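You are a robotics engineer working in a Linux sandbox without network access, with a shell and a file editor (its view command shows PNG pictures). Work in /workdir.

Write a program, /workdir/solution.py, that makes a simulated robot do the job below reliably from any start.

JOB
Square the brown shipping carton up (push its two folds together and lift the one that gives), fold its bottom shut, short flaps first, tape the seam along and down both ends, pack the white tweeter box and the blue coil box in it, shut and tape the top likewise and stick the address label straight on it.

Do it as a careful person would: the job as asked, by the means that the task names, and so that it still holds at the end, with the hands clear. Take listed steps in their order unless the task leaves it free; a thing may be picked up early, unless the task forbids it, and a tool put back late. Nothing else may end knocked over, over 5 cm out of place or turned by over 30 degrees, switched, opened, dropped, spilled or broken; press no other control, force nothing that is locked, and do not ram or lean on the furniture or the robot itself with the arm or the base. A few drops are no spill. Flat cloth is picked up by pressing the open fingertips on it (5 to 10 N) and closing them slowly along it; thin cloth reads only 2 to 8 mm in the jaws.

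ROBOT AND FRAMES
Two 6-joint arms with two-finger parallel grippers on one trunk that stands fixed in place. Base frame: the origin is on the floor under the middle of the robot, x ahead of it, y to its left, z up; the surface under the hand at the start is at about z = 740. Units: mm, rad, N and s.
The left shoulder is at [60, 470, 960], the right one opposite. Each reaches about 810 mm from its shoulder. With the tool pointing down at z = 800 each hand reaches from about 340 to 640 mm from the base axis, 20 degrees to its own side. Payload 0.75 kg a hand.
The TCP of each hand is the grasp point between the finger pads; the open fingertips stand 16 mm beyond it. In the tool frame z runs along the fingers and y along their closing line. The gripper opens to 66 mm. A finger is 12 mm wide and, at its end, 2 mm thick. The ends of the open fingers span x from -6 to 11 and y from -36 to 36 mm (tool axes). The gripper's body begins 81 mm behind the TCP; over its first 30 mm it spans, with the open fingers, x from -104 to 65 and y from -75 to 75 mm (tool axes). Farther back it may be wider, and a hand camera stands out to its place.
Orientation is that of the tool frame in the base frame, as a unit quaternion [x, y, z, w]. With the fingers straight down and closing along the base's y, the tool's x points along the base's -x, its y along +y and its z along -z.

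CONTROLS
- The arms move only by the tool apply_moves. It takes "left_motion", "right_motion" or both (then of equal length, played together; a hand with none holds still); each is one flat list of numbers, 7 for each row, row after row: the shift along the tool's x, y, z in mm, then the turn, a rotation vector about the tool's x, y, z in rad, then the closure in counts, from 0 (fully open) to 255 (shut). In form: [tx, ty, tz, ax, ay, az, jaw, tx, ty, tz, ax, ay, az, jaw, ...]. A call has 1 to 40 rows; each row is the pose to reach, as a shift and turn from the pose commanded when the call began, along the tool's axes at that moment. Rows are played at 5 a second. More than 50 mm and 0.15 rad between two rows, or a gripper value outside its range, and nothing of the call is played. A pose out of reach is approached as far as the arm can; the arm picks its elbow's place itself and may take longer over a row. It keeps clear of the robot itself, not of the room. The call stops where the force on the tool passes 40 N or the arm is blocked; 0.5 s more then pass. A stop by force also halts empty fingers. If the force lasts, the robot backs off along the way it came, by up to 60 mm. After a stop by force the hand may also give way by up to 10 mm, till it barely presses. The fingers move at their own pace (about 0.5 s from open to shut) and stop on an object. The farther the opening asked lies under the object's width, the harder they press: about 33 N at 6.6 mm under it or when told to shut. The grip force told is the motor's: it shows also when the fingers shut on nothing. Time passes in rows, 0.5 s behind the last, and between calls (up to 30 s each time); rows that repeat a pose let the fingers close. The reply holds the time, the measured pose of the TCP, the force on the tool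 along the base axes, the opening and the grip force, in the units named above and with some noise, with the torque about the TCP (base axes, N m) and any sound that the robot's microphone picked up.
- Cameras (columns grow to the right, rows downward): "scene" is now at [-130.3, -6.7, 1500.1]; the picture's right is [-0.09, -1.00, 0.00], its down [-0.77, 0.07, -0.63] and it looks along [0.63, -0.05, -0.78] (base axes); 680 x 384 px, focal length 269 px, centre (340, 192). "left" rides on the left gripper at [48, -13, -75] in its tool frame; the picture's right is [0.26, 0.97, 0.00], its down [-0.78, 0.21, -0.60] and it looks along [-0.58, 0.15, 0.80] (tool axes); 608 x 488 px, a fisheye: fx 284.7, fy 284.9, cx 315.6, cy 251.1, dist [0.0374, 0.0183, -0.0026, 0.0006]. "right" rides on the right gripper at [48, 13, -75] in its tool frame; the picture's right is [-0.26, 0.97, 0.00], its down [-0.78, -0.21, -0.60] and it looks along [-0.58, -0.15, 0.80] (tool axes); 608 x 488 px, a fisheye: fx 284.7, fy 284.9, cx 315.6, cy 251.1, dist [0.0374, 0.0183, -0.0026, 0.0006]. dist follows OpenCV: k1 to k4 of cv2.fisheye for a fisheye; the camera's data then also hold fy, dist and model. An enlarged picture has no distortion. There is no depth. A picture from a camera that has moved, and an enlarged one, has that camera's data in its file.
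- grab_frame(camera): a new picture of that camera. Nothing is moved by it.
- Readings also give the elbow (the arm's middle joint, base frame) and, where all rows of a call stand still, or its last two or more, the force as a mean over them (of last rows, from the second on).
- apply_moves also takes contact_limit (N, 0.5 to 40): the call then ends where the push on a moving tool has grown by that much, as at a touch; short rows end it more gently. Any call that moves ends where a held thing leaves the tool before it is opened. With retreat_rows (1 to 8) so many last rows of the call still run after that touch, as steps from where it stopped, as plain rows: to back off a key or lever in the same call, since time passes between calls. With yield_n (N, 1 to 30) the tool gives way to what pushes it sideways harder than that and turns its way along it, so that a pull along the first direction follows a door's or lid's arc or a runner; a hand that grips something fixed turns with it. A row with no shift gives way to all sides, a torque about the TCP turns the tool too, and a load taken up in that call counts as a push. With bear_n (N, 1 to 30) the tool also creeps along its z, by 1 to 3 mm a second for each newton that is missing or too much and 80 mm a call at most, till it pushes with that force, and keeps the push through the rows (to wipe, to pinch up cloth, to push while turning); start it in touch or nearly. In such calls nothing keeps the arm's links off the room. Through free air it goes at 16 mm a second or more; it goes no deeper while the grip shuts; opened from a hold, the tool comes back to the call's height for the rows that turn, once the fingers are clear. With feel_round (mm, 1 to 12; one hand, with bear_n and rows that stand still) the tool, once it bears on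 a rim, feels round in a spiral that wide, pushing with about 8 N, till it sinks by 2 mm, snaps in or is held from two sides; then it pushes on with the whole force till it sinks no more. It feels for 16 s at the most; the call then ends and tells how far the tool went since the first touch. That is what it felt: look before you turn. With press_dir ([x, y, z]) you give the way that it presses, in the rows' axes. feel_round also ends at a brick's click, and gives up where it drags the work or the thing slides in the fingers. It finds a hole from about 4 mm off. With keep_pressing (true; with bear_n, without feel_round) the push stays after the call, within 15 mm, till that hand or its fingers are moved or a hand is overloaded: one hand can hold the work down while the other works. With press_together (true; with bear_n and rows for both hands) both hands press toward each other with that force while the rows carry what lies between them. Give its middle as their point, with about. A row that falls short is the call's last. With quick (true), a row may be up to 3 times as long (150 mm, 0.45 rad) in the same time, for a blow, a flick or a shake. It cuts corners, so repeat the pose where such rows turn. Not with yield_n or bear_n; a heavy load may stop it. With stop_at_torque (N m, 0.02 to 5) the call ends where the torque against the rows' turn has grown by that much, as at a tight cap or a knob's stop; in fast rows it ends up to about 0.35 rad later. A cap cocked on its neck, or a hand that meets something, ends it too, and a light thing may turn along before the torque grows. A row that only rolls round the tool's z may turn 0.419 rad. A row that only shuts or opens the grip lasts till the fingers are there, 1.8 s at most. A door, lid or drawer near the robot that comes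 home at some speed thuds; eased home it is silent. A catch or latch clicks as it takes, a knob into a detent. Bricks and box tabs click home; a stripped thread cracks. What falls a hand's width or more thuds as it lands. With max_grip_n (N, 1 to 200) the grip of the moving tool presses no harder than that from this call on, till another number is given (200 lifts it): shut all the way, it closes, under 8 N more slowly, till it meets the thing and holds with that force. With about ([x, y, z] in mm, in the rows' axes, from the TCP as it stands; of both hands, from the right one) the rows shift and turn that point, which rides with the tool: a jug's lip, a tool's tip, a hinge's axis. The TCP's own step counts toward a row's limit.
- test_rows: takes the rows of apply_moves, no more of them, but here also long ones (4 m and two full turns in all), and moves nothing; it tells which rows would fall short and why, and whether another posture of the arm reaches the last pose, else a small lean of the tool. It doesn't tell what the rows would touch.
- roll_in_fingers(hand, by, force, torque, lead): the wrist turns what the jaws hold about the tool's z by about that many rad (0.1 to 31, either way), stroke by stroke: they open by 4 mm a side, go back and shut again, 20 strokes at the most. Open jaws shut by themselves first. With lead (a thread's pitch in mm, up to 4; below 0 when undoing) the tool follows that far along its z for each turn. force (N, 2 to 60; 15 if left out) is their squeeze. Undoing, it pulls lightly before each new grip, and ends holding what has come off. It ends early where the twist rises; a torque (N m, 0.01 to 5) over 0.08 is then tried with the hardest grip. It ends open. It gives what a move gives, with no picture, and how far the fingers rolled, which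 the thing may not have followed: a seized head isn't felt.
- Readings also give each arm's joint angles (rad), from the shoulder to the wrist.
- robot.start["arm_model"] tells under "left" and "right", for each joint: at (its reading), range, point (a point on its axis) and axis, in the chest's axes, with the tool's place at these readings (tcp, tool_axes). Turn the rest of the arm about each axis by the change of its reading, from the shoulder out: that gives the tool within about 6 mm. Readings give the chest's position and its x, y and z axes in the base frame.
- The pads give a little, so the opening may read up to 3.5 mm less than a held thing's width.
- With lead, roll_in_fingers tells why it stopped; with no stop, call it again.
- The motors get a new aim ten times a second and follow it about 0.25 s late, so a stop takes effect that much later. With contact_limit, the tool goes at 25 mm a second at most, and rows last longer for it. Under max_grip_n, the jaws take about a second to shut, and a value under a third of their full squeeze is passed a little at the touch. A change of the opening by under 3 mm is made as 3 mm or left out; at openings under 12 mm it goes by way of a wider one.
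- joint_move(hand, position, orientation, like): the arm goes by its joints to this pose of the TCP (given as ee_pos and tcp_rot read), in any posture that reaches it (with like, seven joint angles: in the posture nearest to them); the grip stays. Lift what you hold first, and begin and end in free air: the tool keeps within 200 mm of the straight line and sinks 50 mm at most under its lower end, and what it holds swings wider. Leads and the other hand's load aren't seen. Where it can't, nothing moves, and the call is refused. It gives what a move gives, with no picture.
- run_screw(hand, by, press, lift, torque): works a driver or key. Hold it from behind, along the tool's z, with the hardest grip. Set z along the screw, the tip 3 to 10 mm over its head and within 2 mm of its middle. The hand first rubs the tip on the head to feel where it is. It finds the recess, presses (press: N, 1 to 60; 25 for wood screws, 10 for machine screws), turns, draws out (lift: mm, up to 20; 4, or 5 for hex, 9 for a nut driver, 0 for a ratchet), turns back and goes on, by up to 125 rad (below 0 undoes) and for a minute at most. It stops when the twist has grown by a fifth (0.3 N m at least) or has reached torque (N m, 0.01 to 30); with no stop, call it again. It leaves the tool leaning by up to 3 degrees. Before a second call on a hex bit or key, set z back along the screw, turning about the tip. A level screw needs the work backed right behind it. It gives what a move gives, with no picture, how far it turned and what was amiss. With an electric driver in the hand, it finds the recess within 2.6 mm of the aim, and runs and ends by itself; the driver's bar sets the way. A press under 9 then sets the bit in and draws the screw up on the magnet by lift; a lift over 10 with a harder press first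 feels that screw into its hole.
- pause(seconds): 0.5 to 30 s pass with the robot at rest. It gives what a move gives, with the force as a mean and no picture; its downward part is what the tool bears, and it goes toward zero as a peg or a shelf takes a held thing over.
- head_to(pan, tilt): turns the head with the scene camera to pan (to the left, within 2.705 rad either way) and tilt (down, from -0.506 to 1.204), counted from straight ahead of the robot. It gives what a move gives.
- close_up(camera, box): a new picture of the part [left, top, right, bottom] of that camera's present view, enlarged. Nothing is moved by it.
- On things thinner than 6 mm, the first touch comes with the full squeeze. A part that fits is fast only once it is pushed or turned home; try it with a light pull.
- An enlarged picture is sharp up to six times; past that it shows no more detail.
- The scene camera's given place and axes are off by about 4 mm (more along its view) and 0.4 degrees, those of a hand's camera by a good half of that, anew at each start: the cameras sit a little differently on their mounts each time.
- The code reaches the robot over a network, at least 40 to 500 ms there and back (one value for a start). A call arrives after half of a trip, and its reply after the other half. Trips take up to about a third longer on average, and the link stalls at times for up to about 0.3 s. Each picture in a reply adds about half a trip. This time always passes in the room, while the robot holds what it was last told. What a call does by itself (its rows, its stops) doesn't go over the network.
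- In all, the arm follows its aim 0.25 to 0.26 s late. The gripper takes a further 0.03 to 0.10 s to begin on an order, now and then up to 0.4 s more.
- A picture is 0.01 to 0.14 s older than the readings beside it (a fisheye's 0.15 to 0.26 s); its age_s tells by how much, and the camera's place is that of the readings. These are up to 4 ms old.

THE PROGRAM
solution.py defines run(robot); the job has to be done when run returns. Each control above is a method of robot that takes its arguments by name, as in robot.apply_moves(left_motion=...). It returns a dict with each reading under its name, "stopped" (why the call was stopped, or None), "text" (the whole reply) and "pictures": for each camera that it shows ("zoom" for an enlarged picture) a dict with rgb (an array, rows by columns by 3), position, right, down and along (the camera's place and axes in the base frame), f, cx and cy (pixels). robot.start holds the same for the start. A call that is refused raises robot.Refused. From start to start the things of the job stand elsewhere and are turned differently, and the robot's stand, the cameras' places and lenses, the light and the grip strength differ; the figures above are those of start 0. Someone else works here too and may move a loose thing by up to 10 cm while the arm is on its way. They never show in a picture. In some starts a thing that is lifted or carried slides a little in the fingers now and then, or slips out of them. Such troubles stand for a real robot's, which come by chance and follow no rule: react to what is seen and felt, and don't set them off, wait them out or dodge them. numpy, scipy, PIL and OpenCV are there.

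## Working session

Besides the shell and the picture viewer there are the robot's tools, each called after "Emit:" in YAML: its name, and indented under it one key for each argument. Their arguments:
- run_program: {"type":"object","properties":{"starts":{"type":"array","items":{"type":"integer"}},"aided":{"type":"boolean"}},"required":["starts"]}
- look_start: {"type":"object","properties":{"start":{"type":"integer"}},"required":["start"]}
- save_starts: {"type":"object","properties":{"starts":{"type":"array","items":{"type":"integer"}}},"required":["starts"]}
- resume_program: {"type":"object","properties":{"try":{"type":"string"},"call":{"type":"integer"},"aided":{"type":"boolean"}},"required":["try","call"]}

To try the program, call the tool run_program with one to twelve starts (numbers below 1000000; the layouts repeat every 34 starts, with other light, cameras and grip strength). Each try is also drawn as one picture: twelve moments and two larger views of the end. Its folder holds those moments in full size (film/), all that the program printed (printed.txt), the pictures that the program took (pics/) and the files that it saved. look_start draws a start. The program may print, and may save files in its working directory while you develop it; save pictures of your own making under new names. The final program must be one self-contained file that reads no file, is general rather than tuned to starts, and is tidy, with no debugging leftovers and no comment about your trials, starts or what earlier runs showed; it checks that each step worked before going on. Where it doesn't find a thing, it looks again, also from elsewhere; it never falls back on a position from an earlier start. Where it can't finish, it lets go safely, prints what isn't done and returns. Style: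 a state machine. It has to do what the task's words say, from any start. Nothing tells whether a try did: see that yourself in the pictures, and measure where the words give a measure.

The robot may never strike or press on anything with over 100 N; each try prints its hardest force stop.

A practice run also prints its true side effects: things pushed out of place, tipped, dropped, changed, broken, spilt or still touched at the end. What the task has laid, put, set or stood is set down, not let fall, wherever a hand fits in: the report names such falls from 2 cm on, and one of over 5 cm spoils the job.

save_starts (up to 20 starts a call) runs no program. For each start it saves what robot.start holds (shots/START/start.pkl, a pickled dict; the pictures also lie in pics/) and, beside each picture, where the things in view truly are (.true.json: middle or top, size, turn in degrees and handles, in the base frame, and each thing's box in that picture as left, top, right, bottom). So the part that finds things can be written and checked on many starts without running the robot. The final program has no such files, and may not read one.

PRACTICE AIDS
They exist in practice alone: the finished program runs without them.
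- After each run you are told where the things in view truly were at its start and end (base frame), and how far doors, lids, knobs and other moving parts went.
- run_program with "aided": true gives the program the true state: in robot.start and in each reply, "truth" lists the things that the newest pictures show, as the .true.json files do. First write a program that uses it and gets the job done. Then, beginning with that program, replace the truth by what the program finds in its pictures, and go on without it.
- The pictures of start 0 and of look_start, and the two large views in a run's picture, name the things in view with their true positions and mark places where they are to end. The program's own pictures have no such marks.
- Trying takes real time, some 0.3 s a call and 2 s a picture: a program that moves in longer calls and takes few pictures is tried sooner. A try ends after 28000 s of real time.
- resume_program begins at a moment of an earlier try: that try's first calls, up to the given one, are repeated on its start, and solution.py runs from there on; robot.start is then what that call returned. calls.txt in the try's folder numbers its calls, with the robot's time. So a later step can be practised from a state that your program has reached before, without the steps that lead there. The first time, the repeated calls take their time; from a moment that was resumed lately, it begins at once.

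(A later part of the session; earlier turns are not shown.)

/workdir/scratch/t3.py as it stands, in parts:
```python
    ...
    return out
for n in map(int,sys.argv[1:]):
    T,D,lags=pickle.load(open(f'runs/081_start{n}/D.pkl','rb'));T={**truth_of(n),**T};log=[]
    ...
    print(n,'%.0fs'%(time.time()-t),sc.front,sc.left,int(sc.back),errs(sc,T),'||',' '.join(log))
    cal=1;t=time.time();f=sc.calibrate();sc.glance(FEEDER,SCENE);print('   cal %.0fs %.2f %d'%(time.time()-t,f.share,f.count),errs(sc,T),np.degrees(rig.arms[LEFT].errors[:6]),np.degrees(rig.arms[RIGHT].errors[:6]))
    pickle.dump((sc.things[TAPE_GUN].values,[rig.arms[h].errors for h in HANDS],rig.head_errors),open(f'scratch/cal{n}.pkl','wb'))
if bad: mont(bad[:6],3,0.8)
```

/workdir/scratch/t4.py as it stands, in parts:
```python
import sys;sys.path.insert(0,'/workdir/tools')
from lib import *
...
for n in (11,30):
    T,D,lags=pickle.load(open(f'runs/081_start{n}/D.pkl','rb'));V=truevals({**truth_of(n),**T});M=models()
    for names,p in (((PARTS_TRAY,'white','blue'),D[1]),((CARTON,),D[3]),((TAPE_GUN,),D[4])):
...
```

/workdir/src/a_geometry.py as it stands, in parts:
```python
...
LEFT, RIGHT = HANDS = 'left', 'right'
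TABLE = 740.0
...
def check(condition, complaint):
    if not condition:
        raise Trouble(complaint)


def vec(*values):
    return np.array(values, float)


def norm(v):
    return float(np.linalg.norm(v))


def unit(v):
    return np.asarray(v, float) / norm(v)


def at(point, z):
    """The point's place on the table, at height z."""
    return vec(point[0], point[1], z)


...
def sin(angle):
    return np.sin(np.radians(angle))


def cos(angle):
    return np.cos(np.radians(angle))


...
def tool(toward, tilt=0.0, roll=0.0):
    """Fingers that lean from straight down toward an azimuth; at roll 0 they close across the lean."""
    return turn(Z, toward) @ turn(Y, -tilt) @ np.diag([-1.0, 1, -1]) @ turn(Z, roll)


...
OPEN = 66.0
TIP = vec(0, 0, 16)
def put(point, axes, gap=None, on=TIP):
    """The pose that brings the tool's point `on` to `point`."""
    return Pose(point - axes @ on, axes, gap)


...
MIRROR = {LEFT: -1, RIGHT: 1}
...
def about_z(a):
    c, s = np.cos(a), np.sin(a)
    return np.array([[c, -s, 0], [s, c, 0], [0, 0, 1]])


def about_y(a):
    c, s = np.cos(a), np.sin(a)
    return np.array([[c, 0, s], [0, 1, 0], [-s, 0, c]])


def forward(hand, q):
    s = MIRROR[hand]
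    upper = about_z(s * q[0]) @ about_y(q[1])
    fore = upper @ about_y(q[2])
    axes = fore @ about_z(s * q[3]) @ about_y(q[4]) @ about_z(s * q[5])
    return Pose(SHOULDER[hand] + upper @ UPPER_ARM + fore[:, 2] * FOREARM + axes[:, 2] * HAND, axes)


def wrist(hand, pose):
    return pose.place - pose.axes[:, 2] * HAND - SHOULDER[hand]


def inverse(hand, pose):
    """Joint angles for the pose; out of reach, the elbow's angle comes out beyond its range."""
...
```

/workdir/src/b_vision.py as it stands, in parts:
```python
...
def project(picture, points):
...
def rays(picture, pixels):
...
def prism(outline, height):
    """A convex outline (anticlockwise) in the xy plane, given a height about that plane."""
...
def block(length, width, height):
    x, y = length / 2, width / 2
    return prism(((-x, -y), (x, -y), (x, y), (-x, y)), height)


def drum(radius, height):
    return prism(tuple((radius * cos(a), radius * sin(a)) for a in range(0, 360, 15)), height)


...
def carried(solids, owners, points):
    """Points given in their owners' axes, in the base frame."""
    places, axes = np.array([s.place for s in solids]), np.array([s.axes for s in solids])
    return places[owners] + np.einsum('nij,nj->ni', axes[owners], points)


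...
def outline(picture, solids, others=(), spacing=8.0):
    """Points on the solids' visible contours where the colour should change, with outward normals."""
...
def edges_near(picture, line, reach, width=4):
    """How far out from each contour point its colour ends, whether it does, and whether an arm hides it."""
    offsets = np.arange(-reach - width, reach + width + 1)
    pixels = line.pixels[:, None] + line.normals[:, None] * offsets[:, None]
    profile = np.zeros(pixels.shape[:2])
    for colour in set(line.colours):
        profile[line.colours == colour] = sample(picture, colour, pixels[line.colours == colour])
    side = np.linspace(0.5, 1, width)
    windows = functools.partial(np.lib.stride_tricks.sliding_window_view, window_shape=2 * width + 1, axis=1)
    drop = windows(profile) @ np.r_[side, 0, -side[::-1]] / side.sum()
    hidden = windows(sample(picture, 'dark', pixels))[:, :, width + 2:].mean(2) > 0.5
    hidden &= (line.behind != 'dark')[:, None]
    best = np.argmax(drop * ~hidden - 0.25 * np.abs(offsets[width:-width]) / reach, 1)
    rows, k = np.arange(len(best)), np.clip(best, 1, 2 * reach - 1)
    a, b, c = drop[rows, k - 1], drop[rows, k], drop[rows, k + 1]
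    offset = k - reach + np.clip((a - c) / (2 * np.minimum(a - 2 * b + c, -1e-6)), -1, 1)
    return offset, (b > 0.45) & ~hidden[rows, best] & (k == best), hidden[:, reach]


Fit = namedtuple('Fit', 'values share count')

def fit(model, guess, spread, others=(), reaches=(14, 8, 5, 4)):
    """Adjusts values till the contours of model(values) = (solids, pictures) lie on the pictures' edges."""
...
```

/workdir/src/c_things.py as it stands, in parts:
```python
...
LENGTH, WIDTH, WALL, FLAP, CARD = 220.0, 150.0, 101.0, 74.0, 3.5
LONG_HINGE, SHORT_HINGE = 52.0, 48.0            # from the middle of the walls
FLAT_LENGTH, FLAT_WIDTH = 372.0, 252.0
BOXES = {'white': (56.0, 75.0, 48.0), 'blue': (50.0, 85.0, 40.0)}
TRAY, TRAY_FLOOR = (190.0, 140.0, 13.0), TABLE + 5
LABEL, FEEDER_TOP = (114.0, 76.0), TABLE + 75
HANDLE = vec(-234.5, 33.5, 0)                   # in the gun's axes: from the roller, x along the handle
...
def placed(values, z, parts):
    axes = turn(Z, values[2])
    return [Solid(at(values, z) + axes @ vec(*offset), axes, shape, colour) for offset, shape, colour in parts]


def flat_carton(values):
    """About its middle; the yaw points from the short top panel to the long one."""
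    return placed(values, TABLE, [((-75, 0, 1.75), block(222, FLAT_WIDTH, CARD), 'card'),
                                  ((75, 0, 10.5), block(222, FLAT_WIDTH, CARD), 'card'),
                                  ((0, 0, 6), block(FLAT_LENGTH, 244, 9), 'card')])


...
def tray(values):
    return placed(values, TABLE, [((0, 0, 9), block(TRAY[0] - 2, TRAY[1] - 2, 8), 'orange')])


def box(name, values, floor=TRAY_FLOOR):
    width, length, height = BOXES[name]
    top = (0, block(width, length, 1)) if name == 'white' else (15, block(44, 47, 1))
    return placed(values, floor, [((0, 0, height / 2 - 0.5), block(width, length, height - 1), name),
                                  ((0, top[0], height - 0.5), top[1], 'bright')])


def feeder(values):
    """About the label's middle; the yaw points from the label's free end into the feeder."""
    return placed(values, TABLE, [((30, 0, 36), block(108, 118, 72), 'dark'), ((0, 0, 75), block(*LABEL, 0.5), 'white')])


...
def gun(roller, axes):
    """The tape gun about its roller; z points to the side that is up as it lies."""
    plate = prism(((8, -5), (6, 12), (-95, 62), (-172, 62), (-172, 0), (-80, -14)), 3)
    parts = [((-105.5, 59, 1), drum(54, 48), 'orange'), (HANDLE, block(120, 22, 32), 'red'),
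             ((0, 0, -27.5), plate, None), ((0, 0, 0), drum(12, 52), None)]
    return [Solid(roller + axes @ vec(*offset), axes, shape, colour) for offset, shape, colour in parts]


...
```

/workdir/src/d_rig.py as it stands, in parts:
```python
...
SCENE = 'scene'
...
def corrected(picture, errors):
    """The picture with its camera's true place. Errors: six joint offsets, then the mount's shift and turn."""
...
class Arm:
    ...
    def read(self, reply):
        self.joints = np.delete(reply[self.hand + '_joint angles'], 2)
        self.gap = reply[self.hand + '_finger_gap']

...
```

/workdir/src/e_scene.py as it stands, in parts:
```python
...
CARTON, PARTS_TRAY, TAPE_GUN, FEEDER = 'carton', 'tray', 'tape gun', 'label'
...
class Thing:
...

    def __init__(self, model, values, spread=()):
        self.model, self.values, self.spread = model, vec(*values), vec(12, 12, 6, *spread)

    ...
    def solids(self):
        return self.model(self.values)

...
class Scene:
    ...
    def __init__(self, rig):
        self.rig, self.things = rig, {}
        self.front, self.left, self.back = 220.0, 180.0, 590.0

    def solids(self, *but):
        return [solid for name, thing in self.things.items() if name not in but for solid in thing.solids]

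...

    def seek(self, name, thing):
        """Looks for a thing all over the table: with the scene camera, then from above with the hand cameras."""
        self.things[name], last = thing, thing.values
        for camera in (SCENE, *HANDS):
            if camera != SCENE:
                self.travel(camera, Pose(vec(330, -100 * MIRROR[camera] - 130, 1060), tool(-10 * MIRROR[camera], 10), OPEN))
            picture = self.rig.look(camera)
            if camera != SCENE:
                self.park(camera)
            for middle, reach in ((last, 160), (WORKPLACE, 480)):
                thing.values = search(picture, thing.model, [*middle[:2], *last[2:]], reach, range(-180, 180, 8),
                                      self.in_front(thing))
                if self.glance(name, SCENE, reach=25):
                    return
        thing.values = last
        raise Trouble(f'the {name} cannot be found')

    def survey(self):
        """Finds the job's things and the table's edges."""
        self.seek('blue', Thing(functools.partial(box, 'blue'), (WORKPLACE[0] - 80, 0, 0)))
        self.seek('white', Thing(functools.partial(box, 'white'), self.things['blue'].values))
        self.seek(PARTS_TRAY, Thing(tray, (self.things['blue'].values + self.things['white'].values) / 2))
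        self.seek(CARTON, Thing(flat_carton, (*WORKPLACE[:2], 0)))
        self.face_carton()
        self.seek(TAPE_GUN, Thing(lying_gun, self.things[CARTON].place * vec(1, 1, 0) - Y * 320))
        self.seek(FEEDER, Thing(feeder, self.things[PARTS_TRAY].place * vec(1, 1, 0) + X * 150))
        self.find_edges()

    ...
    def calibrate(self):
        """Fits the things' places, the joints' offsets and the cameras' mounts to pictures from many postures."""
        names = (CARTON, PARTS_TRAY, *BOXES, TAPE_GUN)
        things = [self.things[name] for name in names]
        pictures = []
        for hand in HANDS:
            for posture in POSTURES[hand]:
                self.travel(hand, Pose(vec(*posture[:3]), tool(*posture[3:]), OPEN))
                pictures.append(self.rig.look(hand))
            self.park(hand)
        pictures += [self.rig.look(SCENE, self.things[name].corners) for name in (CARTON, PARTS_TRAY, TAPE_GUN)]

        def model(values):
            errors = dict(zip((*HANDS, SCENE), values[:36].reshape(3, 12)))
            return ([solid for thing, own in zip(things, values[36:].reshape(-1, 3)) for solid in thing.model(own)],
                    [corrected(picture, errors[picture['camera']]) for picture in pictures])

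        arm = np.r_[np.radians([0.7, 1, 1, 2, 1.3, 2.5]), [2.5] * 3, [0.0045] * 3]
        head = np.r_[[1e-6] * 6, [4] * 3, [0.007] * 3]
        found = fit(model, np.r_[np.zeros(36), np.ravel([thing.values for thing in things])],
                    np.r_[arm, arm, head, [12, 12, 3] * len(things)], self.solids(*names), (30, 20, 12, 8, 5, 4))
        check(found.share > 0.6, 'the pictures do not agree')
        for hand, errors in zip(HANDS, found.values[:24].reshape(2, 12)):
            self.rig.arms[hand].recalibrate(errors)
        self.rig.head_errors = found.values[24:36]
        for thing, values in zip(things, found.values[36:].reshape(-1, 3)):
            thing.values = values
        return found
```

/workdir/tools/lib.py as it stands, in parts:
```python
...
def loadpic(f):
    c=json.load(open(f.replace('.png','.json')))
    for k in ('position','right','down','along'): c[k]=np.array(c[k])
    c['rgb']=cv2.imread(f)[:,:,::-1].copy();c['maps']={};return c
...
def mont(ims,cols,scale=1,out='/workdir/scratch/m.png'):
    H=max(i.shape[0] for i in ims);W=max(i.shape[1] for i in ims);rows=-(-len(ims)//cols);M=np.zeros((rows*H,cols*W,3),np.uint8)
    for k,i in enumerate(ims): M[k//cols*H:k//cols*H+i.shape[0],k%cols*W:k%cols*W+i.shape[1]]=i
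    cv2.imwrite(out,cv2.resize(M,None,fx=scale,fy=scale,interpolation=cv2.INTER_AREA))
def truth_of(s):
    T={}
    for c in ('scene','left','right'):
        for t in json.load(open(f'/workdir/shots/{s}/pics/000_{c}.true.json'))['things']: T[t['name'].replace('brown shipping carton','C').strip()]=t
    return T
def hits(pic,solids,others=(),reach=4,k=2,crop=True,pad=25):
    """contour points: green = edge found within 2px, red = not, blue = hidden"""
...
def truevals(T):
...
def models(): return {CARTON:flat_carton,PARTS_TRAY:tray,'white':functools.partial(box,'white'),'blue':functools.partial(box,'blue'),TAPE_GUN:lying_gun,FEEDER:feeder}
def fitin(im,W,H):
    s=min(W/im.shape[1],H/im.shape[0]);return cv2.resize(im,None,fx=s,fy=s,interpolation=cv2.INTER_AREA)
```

View /workdir/scratch/m.png

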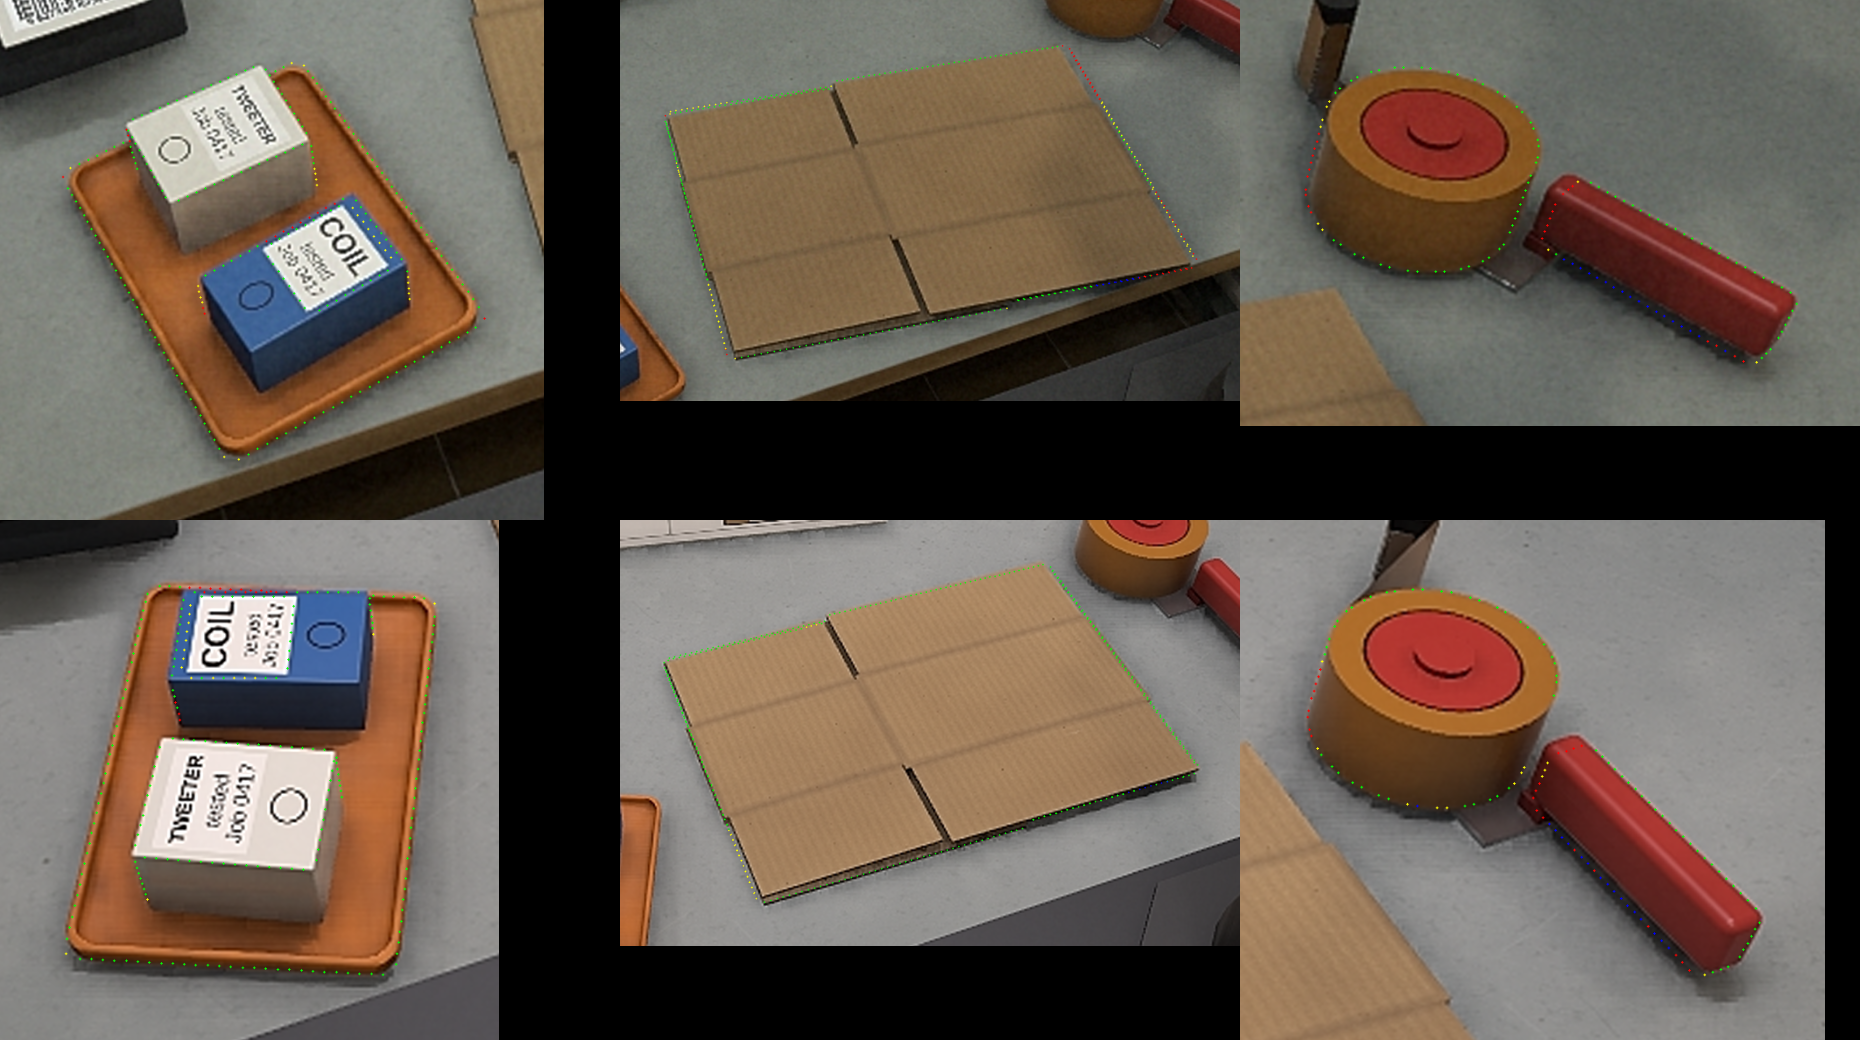

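```bash
cd /workdir; python3 - <<'E'
p='src/b_vision.py';s=open(p).read()
a=s.index("    rows, k = np.arange(len(best))");b=s.index("Fit = namedtuple")
s=s[:a]+'''    rows = np.arange(len(best))
    near = pixels[rows[:, None], best[:, None] + width + np.arange(-3, 4)] - 0.5
    rgb = np.stack([map_coordinates(picture['rgb'][..., k], [near[..., 1], near[..., 0]], float, 1, 'nearest')
                    for k in range(3)], -1)
    rgb -= rgb[:, -1:]
    covered = np.clip((rgb * rgb[:, :1]).sum(2) / ((rgb[:, :1] ** 2).sum(2) + 1e-6), 0, 1).sum(1)
    good = (drop[rows, best] > 0.45) & ~hidden[rows, best] & (0 < best) & (best < 2 * reach)
    return best - reach + np.clip(covered - 3.5, -1.5, 1.5), good, hidden[:, reach]


'''+s[b:]
open(p,'w').write(s)
p='src/c_things.py';s=open(p).read()
s=s.replace("(15, block(44, 47, 1))","(13, block(43, 45, 1))").replace("((0, 0, 75), block(*LABEL, 0.5), 'white')","((0, 0, 75), block(*LABEL, 0.5), 'bright')").replace("block(*LABEL, 0.5), 'white')","block(*LABEL, 0.5), 'bright')")
open(p,'w').write(s)
E
cat > scratch/t5.py <<'E'
import sys;sys.path.insert(0,'/workdir/tools')
from lib import *
np.set_printoptions(precision=1)
def rounded(l,w,r): return tuple((sx*(l/2-r)+r*cos(a+b),sy*(w/2-r)+r*sin(a+b)) for a,sx,sy in((0,1,1),(90,-1,1),(180,-1,-1),(270,1,-1)) for b in (0,45,90))
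# shape tuning: direct numeric optimisation of contour residuals with per-start camera errors
arm=np.r_[np.radians([0.7,1,1,2,1.3,2.5]),[2.5]*3,[0.0045]*3];head=np.r_[[1e-6]*6,[4]*3,[0.007]*3]
M=models();M[PARTS_TRAY]=lambda v:placed(v,TABLE,[((0,0,9),prism(rounded(190,140,13),8),'orange')])
R={}
for n in (1,5,11,23,30):
    T,D,lags=pickle.load(open(f'runs/081_start{n}/D.pkl','rb'));V=truevals({**truth_of(n),**T});P=D[1:]
    f=[fit(lambda x:(M['blue'](x),[D[1]]),V['blue']+vec(0,0,a),[12,12,6]).count for a in (0,180)];V['blue'][2]+=180*np.argmax(f)
    names=list(V);g=np.ravel([V[k] for k in names])
    def model(x):
        E=dict(zip((*HANDS,SCENE),x[:36].reshape(3,12)))
        return [s for k,v in zip(names,x[36:].reshape(-1,3)) for s in M[k](v)],[corrected(p,E[p['camera']]) for p in P]
    f=fit(model,np.r_[np.zeros(36),g],np.r_[arm,arm,head,[0.3,0.3,0.3]*len(names)],(),(30,20,12,8,5,4));x=f.values
    print(n,'%.2f'%f.share,np.degrees(x[:6]),x[6:9],np.degrees(x[12:18]),x[18:21],x[30:33],np.degrees(x[33:36]))
    pickle.dump((x,names),open(f'scratch/ref{n}.pkl','wb'))
    S,Q=model(x);own=[(k,j) for k in names for j in range(len(M[k](V[k])))]
    for p in Q:
        L=outline(p,S);off,good,hid=edges_near(p,L,5);pts=carried(S,L.owners,L.points);d=np.linalg.norm(pts-p['position'],axis=1)/p['f']
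        for o,pt,of,gd,h,dd in zip(L.owners,L.points,off,good,hid,d):
            sh=S[o].shape;ext=np.abs(sh.corners).max(0);ax=np.argmax(np.abs(pt[:2])/ext[:2]);key=(own[o],'xy'[ax]+'-+'[int(pt[ax]>0)],'top' if pt[2]>ext[2]*.99 else 'bot' if pt[2]<-ext[2]*.99 else 'side')
            if gd or not h: R.setdefault(key,[]).append((of*dd if gd else np.nan,p['camera']==SCENE))
last=None
for k in sorted(R):
    a=np.array(R[k],float)
    if len(a)<25: continue
    if k[0]!=last: print('\n',k[0],end=': ');last=k[0]
    print('%s%s %.1f (%d%%)'%(k[1],k[2][0],np.nanmedian(a[:,0]),100*np.isfinite(a[:,0]).mean()),end=' | ')
E
python3 scratch/t5.py 2>&1 | grep -v Warn
```

```text
1 0.78 [ 0.1 -0.   0.1  0.1 -0.5 -2.1] [-3.1  2.3  2.7] [ 1.7  0.8 -0.8 -4.3 -0.1  2.6] [ 1.3 -0.9 -3.9] [ 4.6 -2.9 -2.9] [ 0.4  0.1 -0.1]
5 0.75 [ 1.4 -0.   0.5 -2.1 -3.4 -4.3] [-1.2  2.  -3.2] [ 0.   0.3 -0.5 -0.6  1.4  1.3] [-3.1  1.1  4.2] [0.9 0.8 2. ] [ 0.   0.  -0.2]
11 0.79 [-0.3 -0.1  0.2  1.9 -1.   0.5] [ 1.5  1.7 -6. ] [ 0.3  0.2 -0.  -0.2 -0.4  0.6] [ 1.6  2.2 -4.2] [0.5 0.7 9.3] [-0.1  0.1 -0.5]
23 0.79 [-1.3 -0.1 -0.   3.7  1.  -0.3] [-0.5  1.4 -0.7] [-0.1  0.2 -0.6 -0.7  1.7  1.3] [-1.2  1.9 -0.6] [ 3.3 -2.   1.4] [-0.1  0.3  0.3]
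30 0.73 [ 0.1  0.9 -0.9 -1.9  2.2 -1.4] [1.8 2.7 3. ] [ 1.6 -0.   0.2 -3.5 -1.1 -1.5] [ 2.3 -0.  -4.3] [ 6.5 -0.4 -0.8] [0.1 0.2 0.3]

 ('blue', 0): x+s -0.7 (83%) | x+t -0.1 (48%) | x-s -1.5 (69%) | x-t -0.0 (60%) | y+t 0.2 (84%) | y-t -0.3 (80%) | 
 ('blue', 1): x+b -0.2 (93%) | x+t -0.1 (95%) | x-b -0.2 (98%) | x-t -0.1 (89%) | y+b -1.2 (90%) | y+t -0.8 (92%) | y-b 0.3 (88%) | y-t 0.8 (91%) | 
 ('carton', 0): x-b -1.8 (84%) | x-t -1.9 (95%) | y+b 0.0 (95%) | y+t 0.6 (98%) | y-b 0.6 (96%) | y-t 0.1 (93%) | 
 ('carton', 1): x+b -1.6 (87%) | x+t -1.5 (97%) | y+b -0.6 (100%) | y+t 0.1 (99%) | y-b -0.2 (96%) | y-t 0.5 (96%) | 
 ('carton', 2): x+b -1.7 (63%) | x+t -0.1 (97%) | x-b -1.3 (90%) | x-s -3.3 (86%) | x-t -3.7 (93%) | y+b 0.6 (96%) | y+t 0.1 (99%) | y-b 1.3 (92%) | y-t 0.8 (97%) | 
 ('label', 1): x+t 0.7 (87%) | x-b 0.4 (91%) | y+b 0.3 (100%) | y+t 0.4 (87%) | y-b 0.1 (82%) | y-t 0.5 (98%) | 
 ('tape gun', 0): x+b -4.8 (74%) | x+s -3.8 (70%) | x+t 0.3 (86%) | x-b -0.9 (90%) | x-s -1.4 (90%) | y+b 0.3 (80%) | y+s -1.8 (75%) | y+t 0.1 (100%) | y-s -2.4 (46%) | y-t 0.1 (84%) | 
 ('tape gun', 1): x+s 5.8 (75%) | x+t 3.0 (51%) | x-b -1.7 (96%) | x-s -0.8 (85%) | y+b -1.8 (76%) | y-t -0.4 (94%) | 
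 ('tray', 0): x+b 0.0 (97%) | x+s -0.0 (97%) | x+t -1.8 (81%) | x-b -0.6 (100%) | x-s 0.3 (94%) | x-t -1.2 (87%) | y+b -0.4 (97%) | y+t -1.4 (86%) | y-b -0.2 (98%) | y-t -1.6 (90%) | 
 ('white', 0): x+s -0.8 (79%) | x-s -0.6 (76%) | 
 ('white', 1): x+b -0.3 (96%) | x+t -0.2 (97%) | x-b -0.2 (98%) | x-t -0.2 (91%) | y+b -0.1 (95%) | y+t -0.1 (91%) | y-b -0.2 (88%) | y-t -0.1 (97%) | 
```

```bash
cd /workdir; python3 - <<'E'
p='src/c_things.py';s=open(p).read()
s=s.replace("FLAT_LENGTH, FLAT_WIDTH = 372.0, 252.0","FLAT_LENGTH, FLAT_WIDTH = 370.0, 252.5")
s=s.replace('''[((-75, 0, 1.75), block(222, FLAT_WIDTH, CARD), 'card'),
                                  ((75, 0, 10.5), block(222, FLAT_WIDTH, CARD), 'card'),
                                  ((0, 0, 6), block(FLAT_LENGTH, 244, 9), 'card')])''','''[((-75, 0, 1.75), block(218, FLAT_WIDTH, CARD), 'card'),
                                  ((75, 0, 10.5), block(219, FLAT_WIDTH, CARD), 'card'),
                                  ((0.5, 0, 5.5), block(FLAT_LENGTH - 1, 245, 5), 'card')])''')
s=s.replace("    return placed(values, TABLE, [((0, 0, 9), block(TRAY[0] - 2, TRAY[1] - 2, 8), 'orange')])",'''    rim = tuple((x * (TRAY[0] / 2 - 13) + 13 * cos(a + b), y * (TRAY[1] / 2 - 13) + 13 * sin(a + b))
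                for a, x, y in ((0, 1, 1), (90, -1, 1), (180, -1, -1), (270, 1, -1)) for b in (0, 45, 90))
    return placed(values, TABLE, [((0, 0, 8), prism(rim, 5), 'orange')])''')
s=s.replace("(13, block(43, 45, 1))","(12.3, block(43, 45, 1))").replace("(114.0, 76.0)","(115.0, 76.5)")
s=s.replace("((-105.5, 59, 1), drum(54, 48), 'orange'), (HANDLE, block(120, 22, 32), 'red')","((-105.5, 59, 1.5), drum(53.7, 47), 'orange'), (HANDLE + X * 3, block(124, 21, 31), 'red')")
open(p,'w').write(s)
p='src/e_scene.py';s=open(p).read()
s=s.replace('''    def __init__(self, model, values, spread=()):
        self.model, self.values, self.spread = model, vec(*values), vec(12, 12, 6, *spread)''','''    def __init__(self, model, values, spread=()):
        self.model, self.values, self.spread = model, vec(*values), vec(12, 12, 6, *spread)''')
s=s.replace("def seek(self, name, thing):","def seek(self, name, thing, turns=180):").replace("reach, range(-180, 180, 8),","reach, range(-turns, turns, 8),")
s=s.replace("+ X * 150))","+ X * 150), 80)")
s=s.replace("names = (CARTON, PARTS_TRAY, *BOXES, TAPE_GUN)\n        things = [self.things[name] for name in names]\n        pictures = []","things, pictures = list(self.things.values()), []")
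s=s.replace("for name in (CARTON, PARTS_TRAY, TAPE_GUN)]","for name in (CARTON, PARTS_TRAY, TAPE_GUN, FEEDER)]")
s=s.replace("self.solids(*names), (30","(), (30")
open(p,'w').write(s)
p='scratch/t3.py';s=open(p).read()
s=s.replace("    pickle.dump((sc","""    x,_=pickle.load(open(f'scratch/ref{n}.pkl','rb'));E=dict(zip((*HANDS,SCENE),x[:36].reshape(3,12)));out=[]
    for h,P in work:
        tip=(lambda Q:Q.place+Q.axes@TIP);real=tip(forward(h,inverse(h,P)-rig.arms[h].errors[:6]+E[h][:6]))
        px=project(corrected(D[0],rig.head_errors),tip(P));c=corrected(D[0],E[SCENE]);d=rays(c,px)[0];seen=c['position']+d*(tip(P)[2]-c['position'][2])/d[2]
        out.append(real-seen)
    print('   rel',np.linalg.norm(out,axis=1),'z',np.array(out)[:,2].round(0))
    pickle.dump((sc""").replace("for n in map","""work=[(LEFT,p) for p in (put(vec(330,-130,900),tool(-90,28,-90)),put(vec(270,-180,930),tool(-90,40,180)),put(vec(460,20,815),tool(0,58,90)),put(vec(335,100,747),tool(-90,15,90)),put(vec(360,-190,850),tool(-90,54,90)))]+[(RIGHT,p) for p in (put(vec(330,-340,900),tool(90,12,90)),put(vec(390,-180,930),tool(90,30,180)),put(vec(350,-660,766),tool(5)),put(vec(330,40,773),tool(0,15)),put(vec(300,-230,895),tool(0,50,-90)),put(vec(330,-230,780),tool(0,20)))]
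for n in map""").replace(",np.degrees(rig.arms[LEFT].errors[:6]),np.degrees(rig.arms[RIGHT].errors[:6])","")
open(p,'w').write(s)
E
python3 scratch/t5.py 2>&1 | grep -v Warn | tail -9 | cut -c1-220;python3 scratch/t3.py 1 5 11 23 30
```

```text
 ('carton', 0): x-b -1.5 (94%) | x-t -0.0 (100%) | y+b 0.0 (97%) | y+t 0.5 (99%) | y-b 0.7 (97%) | y-t 0.4 (94%) | 
 ('carton', 1): x+b -0.6 (87%) | x+t -0.6 (97%) | y+b -0.7 (100%) | y+t -0.1 (99%) | y-b -0.6 (96%) | y-t 0.1 (97%) | 
 ('carton', 2): x+b -1.5 (81%) | x+t 1.7 (100%) | x-b -0.9 (96%) | x-t -1.1 (98%) | y+b 0.5 (100%) | y+t 0.8 (99%) | y-b 0.8 (96%) | y-t 1.5 (97%) | 
 ('label', 1): x+t 0.2 (87%) | x-b 0.1 (91%) | y+b 0.0 (100%) | y+t 0.1 (87%) | y-b -0.1 (82%) | y-t 0.2 (98%) | 
 ('tape gun', 0): x+b -5.3 (80%) | x+s -3.5 (73%) | x+t 0.6 (87%) | x-b -0.7 (91%) | x-s -1.3 (91%) | y+b 1.4 (82%) | y+s -1.4 (82%) | y+t 0.5 (100%) | y-t 0.0 (82%) | 
 ('tape gun', 1): x+s 2.0 (92%) | x+t 2.9 (95%) | x-b -0.5 (100%) | x-s -0.2 (91%) | y+b -0.9 (88%) | y-t -0.3 (95%) | 
 ('tray', 0): x+b 0.0 (97%) | x+s 0.0 (97%) | x+t -1.8 (81%) | x-b -0.7 (100%) | x-s 0.0 (94%) | x-t -1.3 (87%) | y+b -0.4 (98%) | y+t -1.5 (86%) | y-b -0.2 (98%) | y-t -1.7 (89%) | 
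 ('white', 0): x+s -0.8 (80%) | x-s -0.6 (75%) | 
 ('white', 1): x+b -0.2 (96%) | x+t -0.3 (99%) | x-b -0.2 (99%) | x-t -0.2 (91%) | y+b 0.0 (95%) | y+t -0.0 (91%) | y-b -0.2 (86%) | y-t 0.0 (98%) | 
1 1s 205.0 190.0 662  | ca  0.4 -7.2 -3.0 | tr -1.1 -1.6  0.4 | wh -0.6 -1.5 -0.2 | bl -0.0 -3.3 -0.1 | ta  6.2 -9.5 -0.7 | la  0.9 -0.3 -0.2 || bl 0.78/47 wh 0.93/54 tr 0.93/71 ca 0.63/118 ta 0.72/42 la 1.00/46
   cal 3s 0.83 4672  | ca -1.0 -1.9  0.3 | tr -1.0 -0.2  0.2 | wh -0.4 -0.3  0.0 | bl -0.9 -1.3  0.4 | ta  0.8 -0.6  0.1 | la -0.3  0.3 -0.3
   rel [0.8 1.1 0.3 0.5 0.8 0.9 0.5 1.7 1.1 0.7 0.4] z [-0. -0. -0. -0. -0.  0.  0.  0.  0.  0.  0.]
5 1s 315.0 190.0 724  | ca -2.5  1.5 -0.2 | tr -2.7  1.1 -0.2 | wh -1.0  0.4 -0.1 | bl -1.1  0.7 -0.3 | ta  0.5  1.2 -0.0 | la -2.0 -0.1 -0.3 || bl 1.00/60 wh 0.90/52 tr 0.98/60 ca 0.83/183 ta 0.84/56 la 1.00/46
   cal 3s 0.83 4333  | ca  0.5 -5.7 -1.0 | tr  4.9 -3.8 -1.1 | wh  5.8 -4.5 -1.1 | bl  4.5 -4.3 -1.0 | ta -3.7 -4.0 -0.8 | la  6.1 -6.8 -0.9
   rel [2.6 1.7 4.5 4.  2.8 1.2 1.2 1.4 0.9 1.6 0.9] z [ 0. -0. -0.  0.  0.  0.  0. -0. -0.  0. -0.]
11 1s 265.0 145.0 590  | ca -1.8  9.5  0.7 | tr -3.9  4.4  0.4 | wh -4.8  4.7  0.3 | bl -3.5  5.5 -0.6 | ta -2.5 13.7  1.1 | la -7.8  5.4  0.2 || bl 0.78/47 wh 0.95/55 tr 0.68/44 ca 0.82/196 ta 0.82/49 la 1.00/46
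   cal 3s 0.82 4498  | ca  1.6 -2.2  0.0 | tr  2.8 -1.2 -0.1 | wh  2.5 -2.1 -0.2 | bl  2.4 -1.5 -0.2 | ta  0.3  0.8  0.3 | la  2.3 -2.3 -0.4
   rel [1.6 1.1 2.1 2.1 1.5 0.6 0.7 3.  0.7 0.3 0.3] z [-0. -0. -1. -0. -0. -0.  0.  0.  0. -0.  0.]
23 1s 205.0 190.0 590  | ca  0.0  0.7  2.0 | tr  1.7  1.8 -0.8 | wh  1.6  1.4 -0.9 | bl  2.4  1.0 -0.9 | ta  0.1  0.1 -0.3 | la  3.1  0.1 -0.4 || bl 0.87/52 wh 1.00/51 tr 0.98/64 ca 0.67/125 ta 0.84/51 la 1.00/46
   cal 3s 0.84 4729  | ca -2.2 -2.3 -0.7 | tr -1.1 -2.3 -0.3 | wh -1.0 -2.9 -0.4 | bl -1.1 -2.7 -0.5 | ta -1.7 -1.7  0.4 | la -1.0 -3.5 -0.1
   rel [1.2 1.3 0.7 0.9 1.2 1.4 1.1 2.3 1.6 1.6 0.3] z [-0. -0.  0.  0. -0.  1.  1.  0.  0.  1.  0.]
30 1s 205.0 185.0 590  | ca -3.9 -8.6 -0.5 | tr -4.1 -4.0 -0.4 | wh -3.7 -3.7 -0.1 | bl -2.9 -4.5  0.3 | ta -1.5 -8.8 -0.6 | la -1.9 -4.4 -0.5 || bl 0.67/40 wh 0.83/48 tr 0.87/61 ca 0.75/180 ta 0.82/47 la 1.00/46
   cal 3s 0.80 4351  | ca  3.0  0.8  0.5 | tr -1.6  3.2  0.6 | wh -1.7  2.6  0.7 | bl -0.5  3.0  1.1 | ta  7.9  2.1  0.5 | la -1.4  5.1  0.3
   rel [2.2 1.5 2.9 2.5 2.3 1.3 1.  3.1 0.6 1.8 0.5] z [-1. -1. -0. -1. -1. -1. -0.  0.  0. -1.  0.]
```

```bash
cd /workdir; cat > scratch/t4.py <<'E'
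import sys;sys.path.insert(0,'/workdir/tools')
from lib import *
ims=[];M=models()
T,D,lags=pickle.load(open(f'runs/081_start23/D.pkl','rb'));V=truevals({**truth_of(23),**T})
for dy in (0,3,-3):
  for R in ((14,),(14,8),(14,8,5,4)):
    f=fit(lambda x:(flat_carton(x),[D[3]]),V[CARTON]+vec(0,0,dy),[12,12,6],(),R);print(dy,f.values-V[CARTON],'%.2f'%f.share,end=' | ')
  print()
ims.append(fitin(hits(D[3],flat_carton(f.values),k=2),620,490))
n=5;T,D,lags=pickle.load(open(f'runs/081_start{n}/D.pkl','rb'));x,names=pickle.load(open(f'scratch/ref{n}.pkl','rb'));E=dict(zip((*HANDS,SCENE),x[:36].reshape(3,12)))
S=[s for k,v in zip(names,x[36:].reshape(-1,3)) for s in M[k](v)]
for i in (5,8,10,15,16): ims.append(hits(corrected(D[i],E[D[i]['camera']]),S,k=1,crop=False))
mont(ims,3)
for n in (1,5,11,23,30):
  T,D,lags=pickle.load(open(f'runs/081_start{n}/D.pkl','rb'));x,names=pickle.load(open(f'scratch/ref{n}.pkl','rb'));E=dict(zip((*HANDS,SCENE),x[:36].reshape(3,12)))
  S=[s for k,v in zip(names,x[36:].reshape(-1,3)) for s in M[k](v)];o=[]
  for p in D[5:]:
    e=E[p['camera']];f=fit(lambda d:(S,[corrected(p,e+np.r_[np.zeros(6),d])]),np.zeros(6),[3]*3+[.01]*3,(),(5,4));o.append(np.r_[f.values[:3],np.degrees(f.values[3:])])
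  print(n,'per-picture rms',np.sqrt(np.mean(np.square(o),0)).round(2).tolist(),'lag rms',np.sqrt(np.mean([l[4]**2 for l in lags],0)),'joint',[np.round(np.linalg.lstsq(np.array([[l[1][j],1] for l in lags if l[0]==h]),np.array([l[2][j] for l in lags if l[0]==h]),rcond=None)[0],2).tolist() for h in HANDS for j in (1,2)])
E
python3 scratch/t4.py
```

```text
0 [-0.  -1.4 -1. ] 0.86 | 0 [ 0.2 -2.1 -1. ] 0.87 | 0 [ 0.6 -3.2 -1. ] 0.80 | 
3 [-0.1 -1.1 -0.9] 0.84 | 3 [ 0.1 -2.2 -1. ] 0.88 | 3 [ 0.5 -3.2 -1. ] 0.80 | 
-3 [-0.2 -1.2 -1.2] 0.83 | -3 [ 0.2 -2.3 -1. ] 0.87 | -3 [ 0.6 -3.2 -1. ] 0.80 | 
1 per-picture rms [0.85, 1.2, 0.87, 0.11, 0.13, 0.09] lag rms [1.3 1.1 2.5] joint [[-0.06, -0.0], [0.19, -0.14], [-0.28, 0.61], [0.12, -0.16]]
5 per-picture rms [1.16, 1.54, 1.12, 0.21, 0.18, 0.17] lag rms [1.2 0.9 1.1] joint [[-0.05, 0.14], [0.16, -0.1], [-0.27, 0.38], [0.1, -0.15]]
11 per-picture rms [0.58, 0.64, 0.98, 0.1, 0.11, 0.12] lag rms [1.7 1.6 8. ] joint [[-0.11, 1.21], [0.22, -0.23], [-0.11, 0.48], [0.09, -0.12]]
23 per-picture rms [1.35, 1.36, 0.95, 0.13, 0.23, 0.17] lag rms [1.3 0.9 1.5] joint [[-0.09, -0.2], [-0.18, 0.31], [-0.21, 0.48], [0.11, -0.12]]
30 per-picture rms [1.38, 1.32, 1.12, 0.21, 0.18, 0.12] lag rms [1.1 0.9 2.3] joint [[-0.19, -0.0], [0.03, 0.08], [-0.11, 0.51], [0.09, -0.08]]
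```

View /workdir/scratch/m.png

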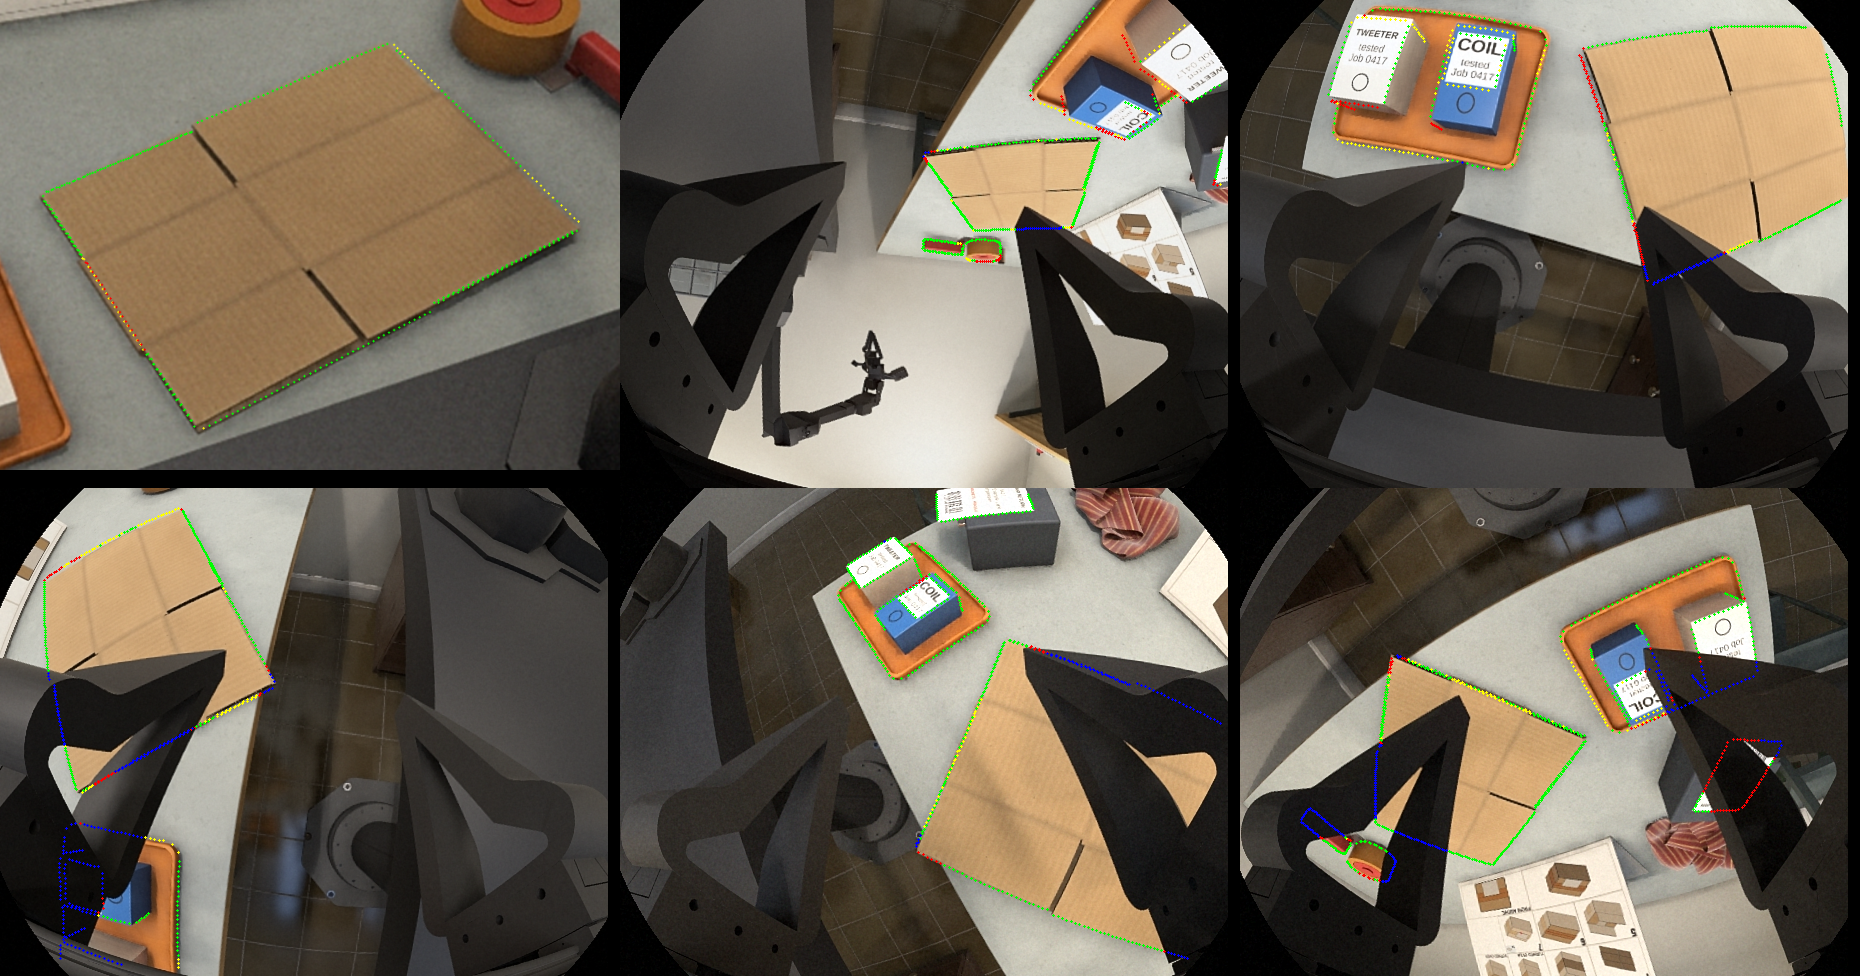

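```bash
cd /workdir; cat > scratch/t6.py <<'E'
import sys;sys.path.insert(0,'/workdir/tools')
from lib import *
np.set_printoptions(precision=2)
M=models();arm=np.r_[np.radians([0.7,1,1,2,1.3,2.5]),[2.5]*3,[0.0045]*3];head=np.r_[[1e-6]*6,[4]*3,[0.007]*3]
def torque(h,q):
    # gravity-like levers for joints 2..5
    P=forward(h,q);w=wrist(h,P);r=np.hypot(*w[:2]);fore=np.sin(q[1]+q[2]);z=P.axes[:,2];s=MIRROR[h]
    R3=about_z(s*q[0])@about_y(q[1]+q[2]);a4=s*R3[:,2];a5=(R3@about_z(s*q[3]))[:,1];t=np.cross(z,-Z)
    return vec(0,(r+60*z@unit(at(w,0)))/450-1,fore+0.3*z@unit(at(w,0))-0.9,t@a4,t@a5,0)
for n in (1,5,11,23,30):
  T,D,lags=pickle.load(open(f'runs/081_start{n}/D.pkl','rb'));x,names=pickle.load(open(f'scratch/ref{n}.pkl','rb'));P=D[1:]
  for p,l in zip(D[5:],lags): p['slack']=l[1];p['tq']=torque(p['camera'],p['joints'])
  for mode in ('','slack','tq'):
    def model(y):
        E=dict(zip((*HANDS,SCENE),y[:36].reshape(3,12)));B=dict(zip(HANDS,y[-12:].reshape(2,6)))
        return [s for k,v in zip(names,y[36:-12].reshape(-1,3)) for s in M[k](v)],[corrected(p,E[p['camera']]+(np.r_[B[p['camera']]*p[mode],np.zeros(6)] if mode and mode in p else 0)) for p in P]
    f=fit(lambda d:model(np.r_[x,np.zeros(12)]+d),np.zeros(len(x)+12),np.r_[arm,arm,head,[0.3]*(3*len(names)),[0.007]*12],(),(8,6,5,4));print(n,mode,'%.3f'%f.share,np.degrees(f.values[-12:]) if mode else '')
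E
python3 scratch/t6.py
```

```text
1  0.832 
1 slack 0.829 [-0.03 -0.   -0.04  0.   -0.07  0.02 -0.07 -0.07 -0.19  0.1  -0.01 -0.01]
1 tq 0.831 [ 0.    0.   -0.11  0.08  0.03  0.    0.   -0.05 -0.   -0.17 -0.39  0.  ]
5  0.765 
5 slack 0.801 [ 0.16 -0.09 -0.33  0.06 -0.09 -0.02  0.03 -0.03  0.08 -0.01 -0.01  0.02]
5 tq 0.796 [ 0.    0.36 -0.17  0.55 -0.9   0.    0.   -0.16 -0.12  0.01  0.08  0.  ]
11  0.817 
11 slack 0.826 [ 0.06 -0.03 -0.22  0.06 -0.14  0.07  0.11 -0.03 -0.06  0.02  0.01 -0.05]
11 tq 0.821 [ 0.    0.28 -0.16  0.1  -0.21  0.    0.    0.12 -0.04  0.1  -0.25  0.  ]
23  0.827 
23 slack 0.836 [-0.02 -0.02 -0.11 -0.05 -0.06  0.05 -0.14 -0.03 -0.03 -0.02  0.    0.07]
23 tq 0.840 [ 0.    0.37 -0.34  0.01  0.07  0.    0.   -0.73  0.23  0.01 -0.04  0.  ]
30  0.755 
30 slack 0.790 [-0.11  0.05  0.19 -0.04 -0.01 -0.04  0.25 -0.05 -0.01  0.03 -0.01 -0.11]
30 tq 0.773 [ 0.   -0.31  0.09 -0.14  0.18  0.    0.    0.08 -0.09  0.32  0.05  0.  ]
```

```bash
cd /workdir; python3 - <<'E'
p='src/e_scene.py';s=open(p).read()
a=s.index("        def model(values):");b=s.index("        check(found.share > 0.6, 'the pictures")
s=s[:a]+'''        postures = sum(picture['camera'] in HANDS for picture in pictures)
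        parts = np.cumsum([36, 3 * len(things)])

        def model(values):
            errors, places, play = np.split(values, parts)
            errors = dict(zip((*HANDS, SCENE), errors.reshape(3, 12)))
            play = np.pad(play.reshape(-1, 5), ((0, len(pictures) - postures), (0, 7)))
            return ([solid for thing, own in zip(things, places.reshape(-1, 3)) for solid in thing.model(own)],
                    [corrected(picture, errors[picture['camera']] + own) for picture, own in zip(pictures, play)])

        arm = np.r_[np.radians([0.7, 0.7, 0.7, 2, 1.5, 2.5]), [2.5] * 3, [0.0045] * 3]
        head = np.r_[[1e-6] * 6, [4] * 3, [0.005] * 3]
        found = fit(model, np.r_[np.zeros(36), np.ravel([thing.values for thing in things]), np.zeros(5 * postures)],
                    np.r_[arm, arm, head, [12, 12, 3] * len(things), [0.002] * 5 * postures], (), (30, 20, 12, 8, 5, 4))
'''+s[b:]
s=s.replace("found.values[36:].reshape(-1, 3)","found.values[36:parts[1]].reshape(-1, 3)")
s=s.replace("tool(*posture[3:]), OPEN))\n","tool(*posture[3:]), OPEN), rest=6)\n")
open(p,'w').write(s)
E
python3 scratch/t3.py 1 5 11 23 30 | grep -v '||'
```

```text
   cal 4s 0.84 4730  | ca -0.7 -1.5  0.1 | tr -0.9  0.4  0.2 | wh -0.3  0.1  0.1 | bl -0.7 -1.0  0.2 | ta  1.2 -0.1  0.1 | la  0.0  0.9 -0.2
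   rel [0.4 0.4 0.8 1.  0.6 0.9 0.7 1.7 1.1 0.3 0.7] z [ 0.  0.  0.  0.  0. -0. -0. -1. -1. -0. -0.]
   cal 4s 0.84 4396  | ca -0.2 -4.0 -1.0 | tr  4.1 -2.4 -0.9 | wh  5.1 -2.9 -0.9 | bl  3.9 -2.8 -0.9 | ta -3.9 -2.5 -0.7 | la  5.2 -5.1 -0.8
   rel [2.4 1.8 4.2 4.  2.3 1.4 1.  2.2 0.5 1.3 0.9] z [-1. -1. -1. -0. -1.  0.  0.  0.  0.  0.  0.]
   cal 4s 0.83 4567  | ca  1.7 -1.4  0.2 | tr  1.8  0.7 -0.1 | wh  1.9 -0.5 -0.1 | bl  1.7 -0.1 -0.0 | ta  1.3  1.7  0.6 | la  1.7 -0.3 -0.3
   rel [2.  1.9 2.4 2.4 2.  0.9 0.5 3.1 0.7 0.6 0.5] z [-2. -2. -2. -1. -2. -0. -0.  0.  1. -0.  0.]
   cal 4s 0.85 4804  | ca -4.1 -0.1 -0.9 | tr -2.1 -0.8 -0.5 | wh -2.2 -1.4 -0.5 | bl -2.1 -1.7 -0.5 | ta -4.6  0.8  0.1 | la -1.5 -2.5 -0.2
   rel [1.  1.1 1.1 1.4 0.9 1.6 1.3 3.  1.2 2.6 1.3] z [-1. -1. -1. -1. -1.  1.  0. -0. -1.  1. -0.]
   cal 4s 0.81 4366  | ca  3.2  0.4  0.4 | tr -0.8  3.1  0.3 | wh -1.1  2.4  0.6 | bl  0.2  2.7  1.0 | ta  7.5  1.7  0.3 | la -0.5  4.6  0.2
   rel [2.3 1.8 2.5 1.8 2.3 1.6 1.6 3.6 2.3 1.8 1.4] z [-1. -1. -1. -1. -1. -0.  0.  1.  2. -1.  1.]
```

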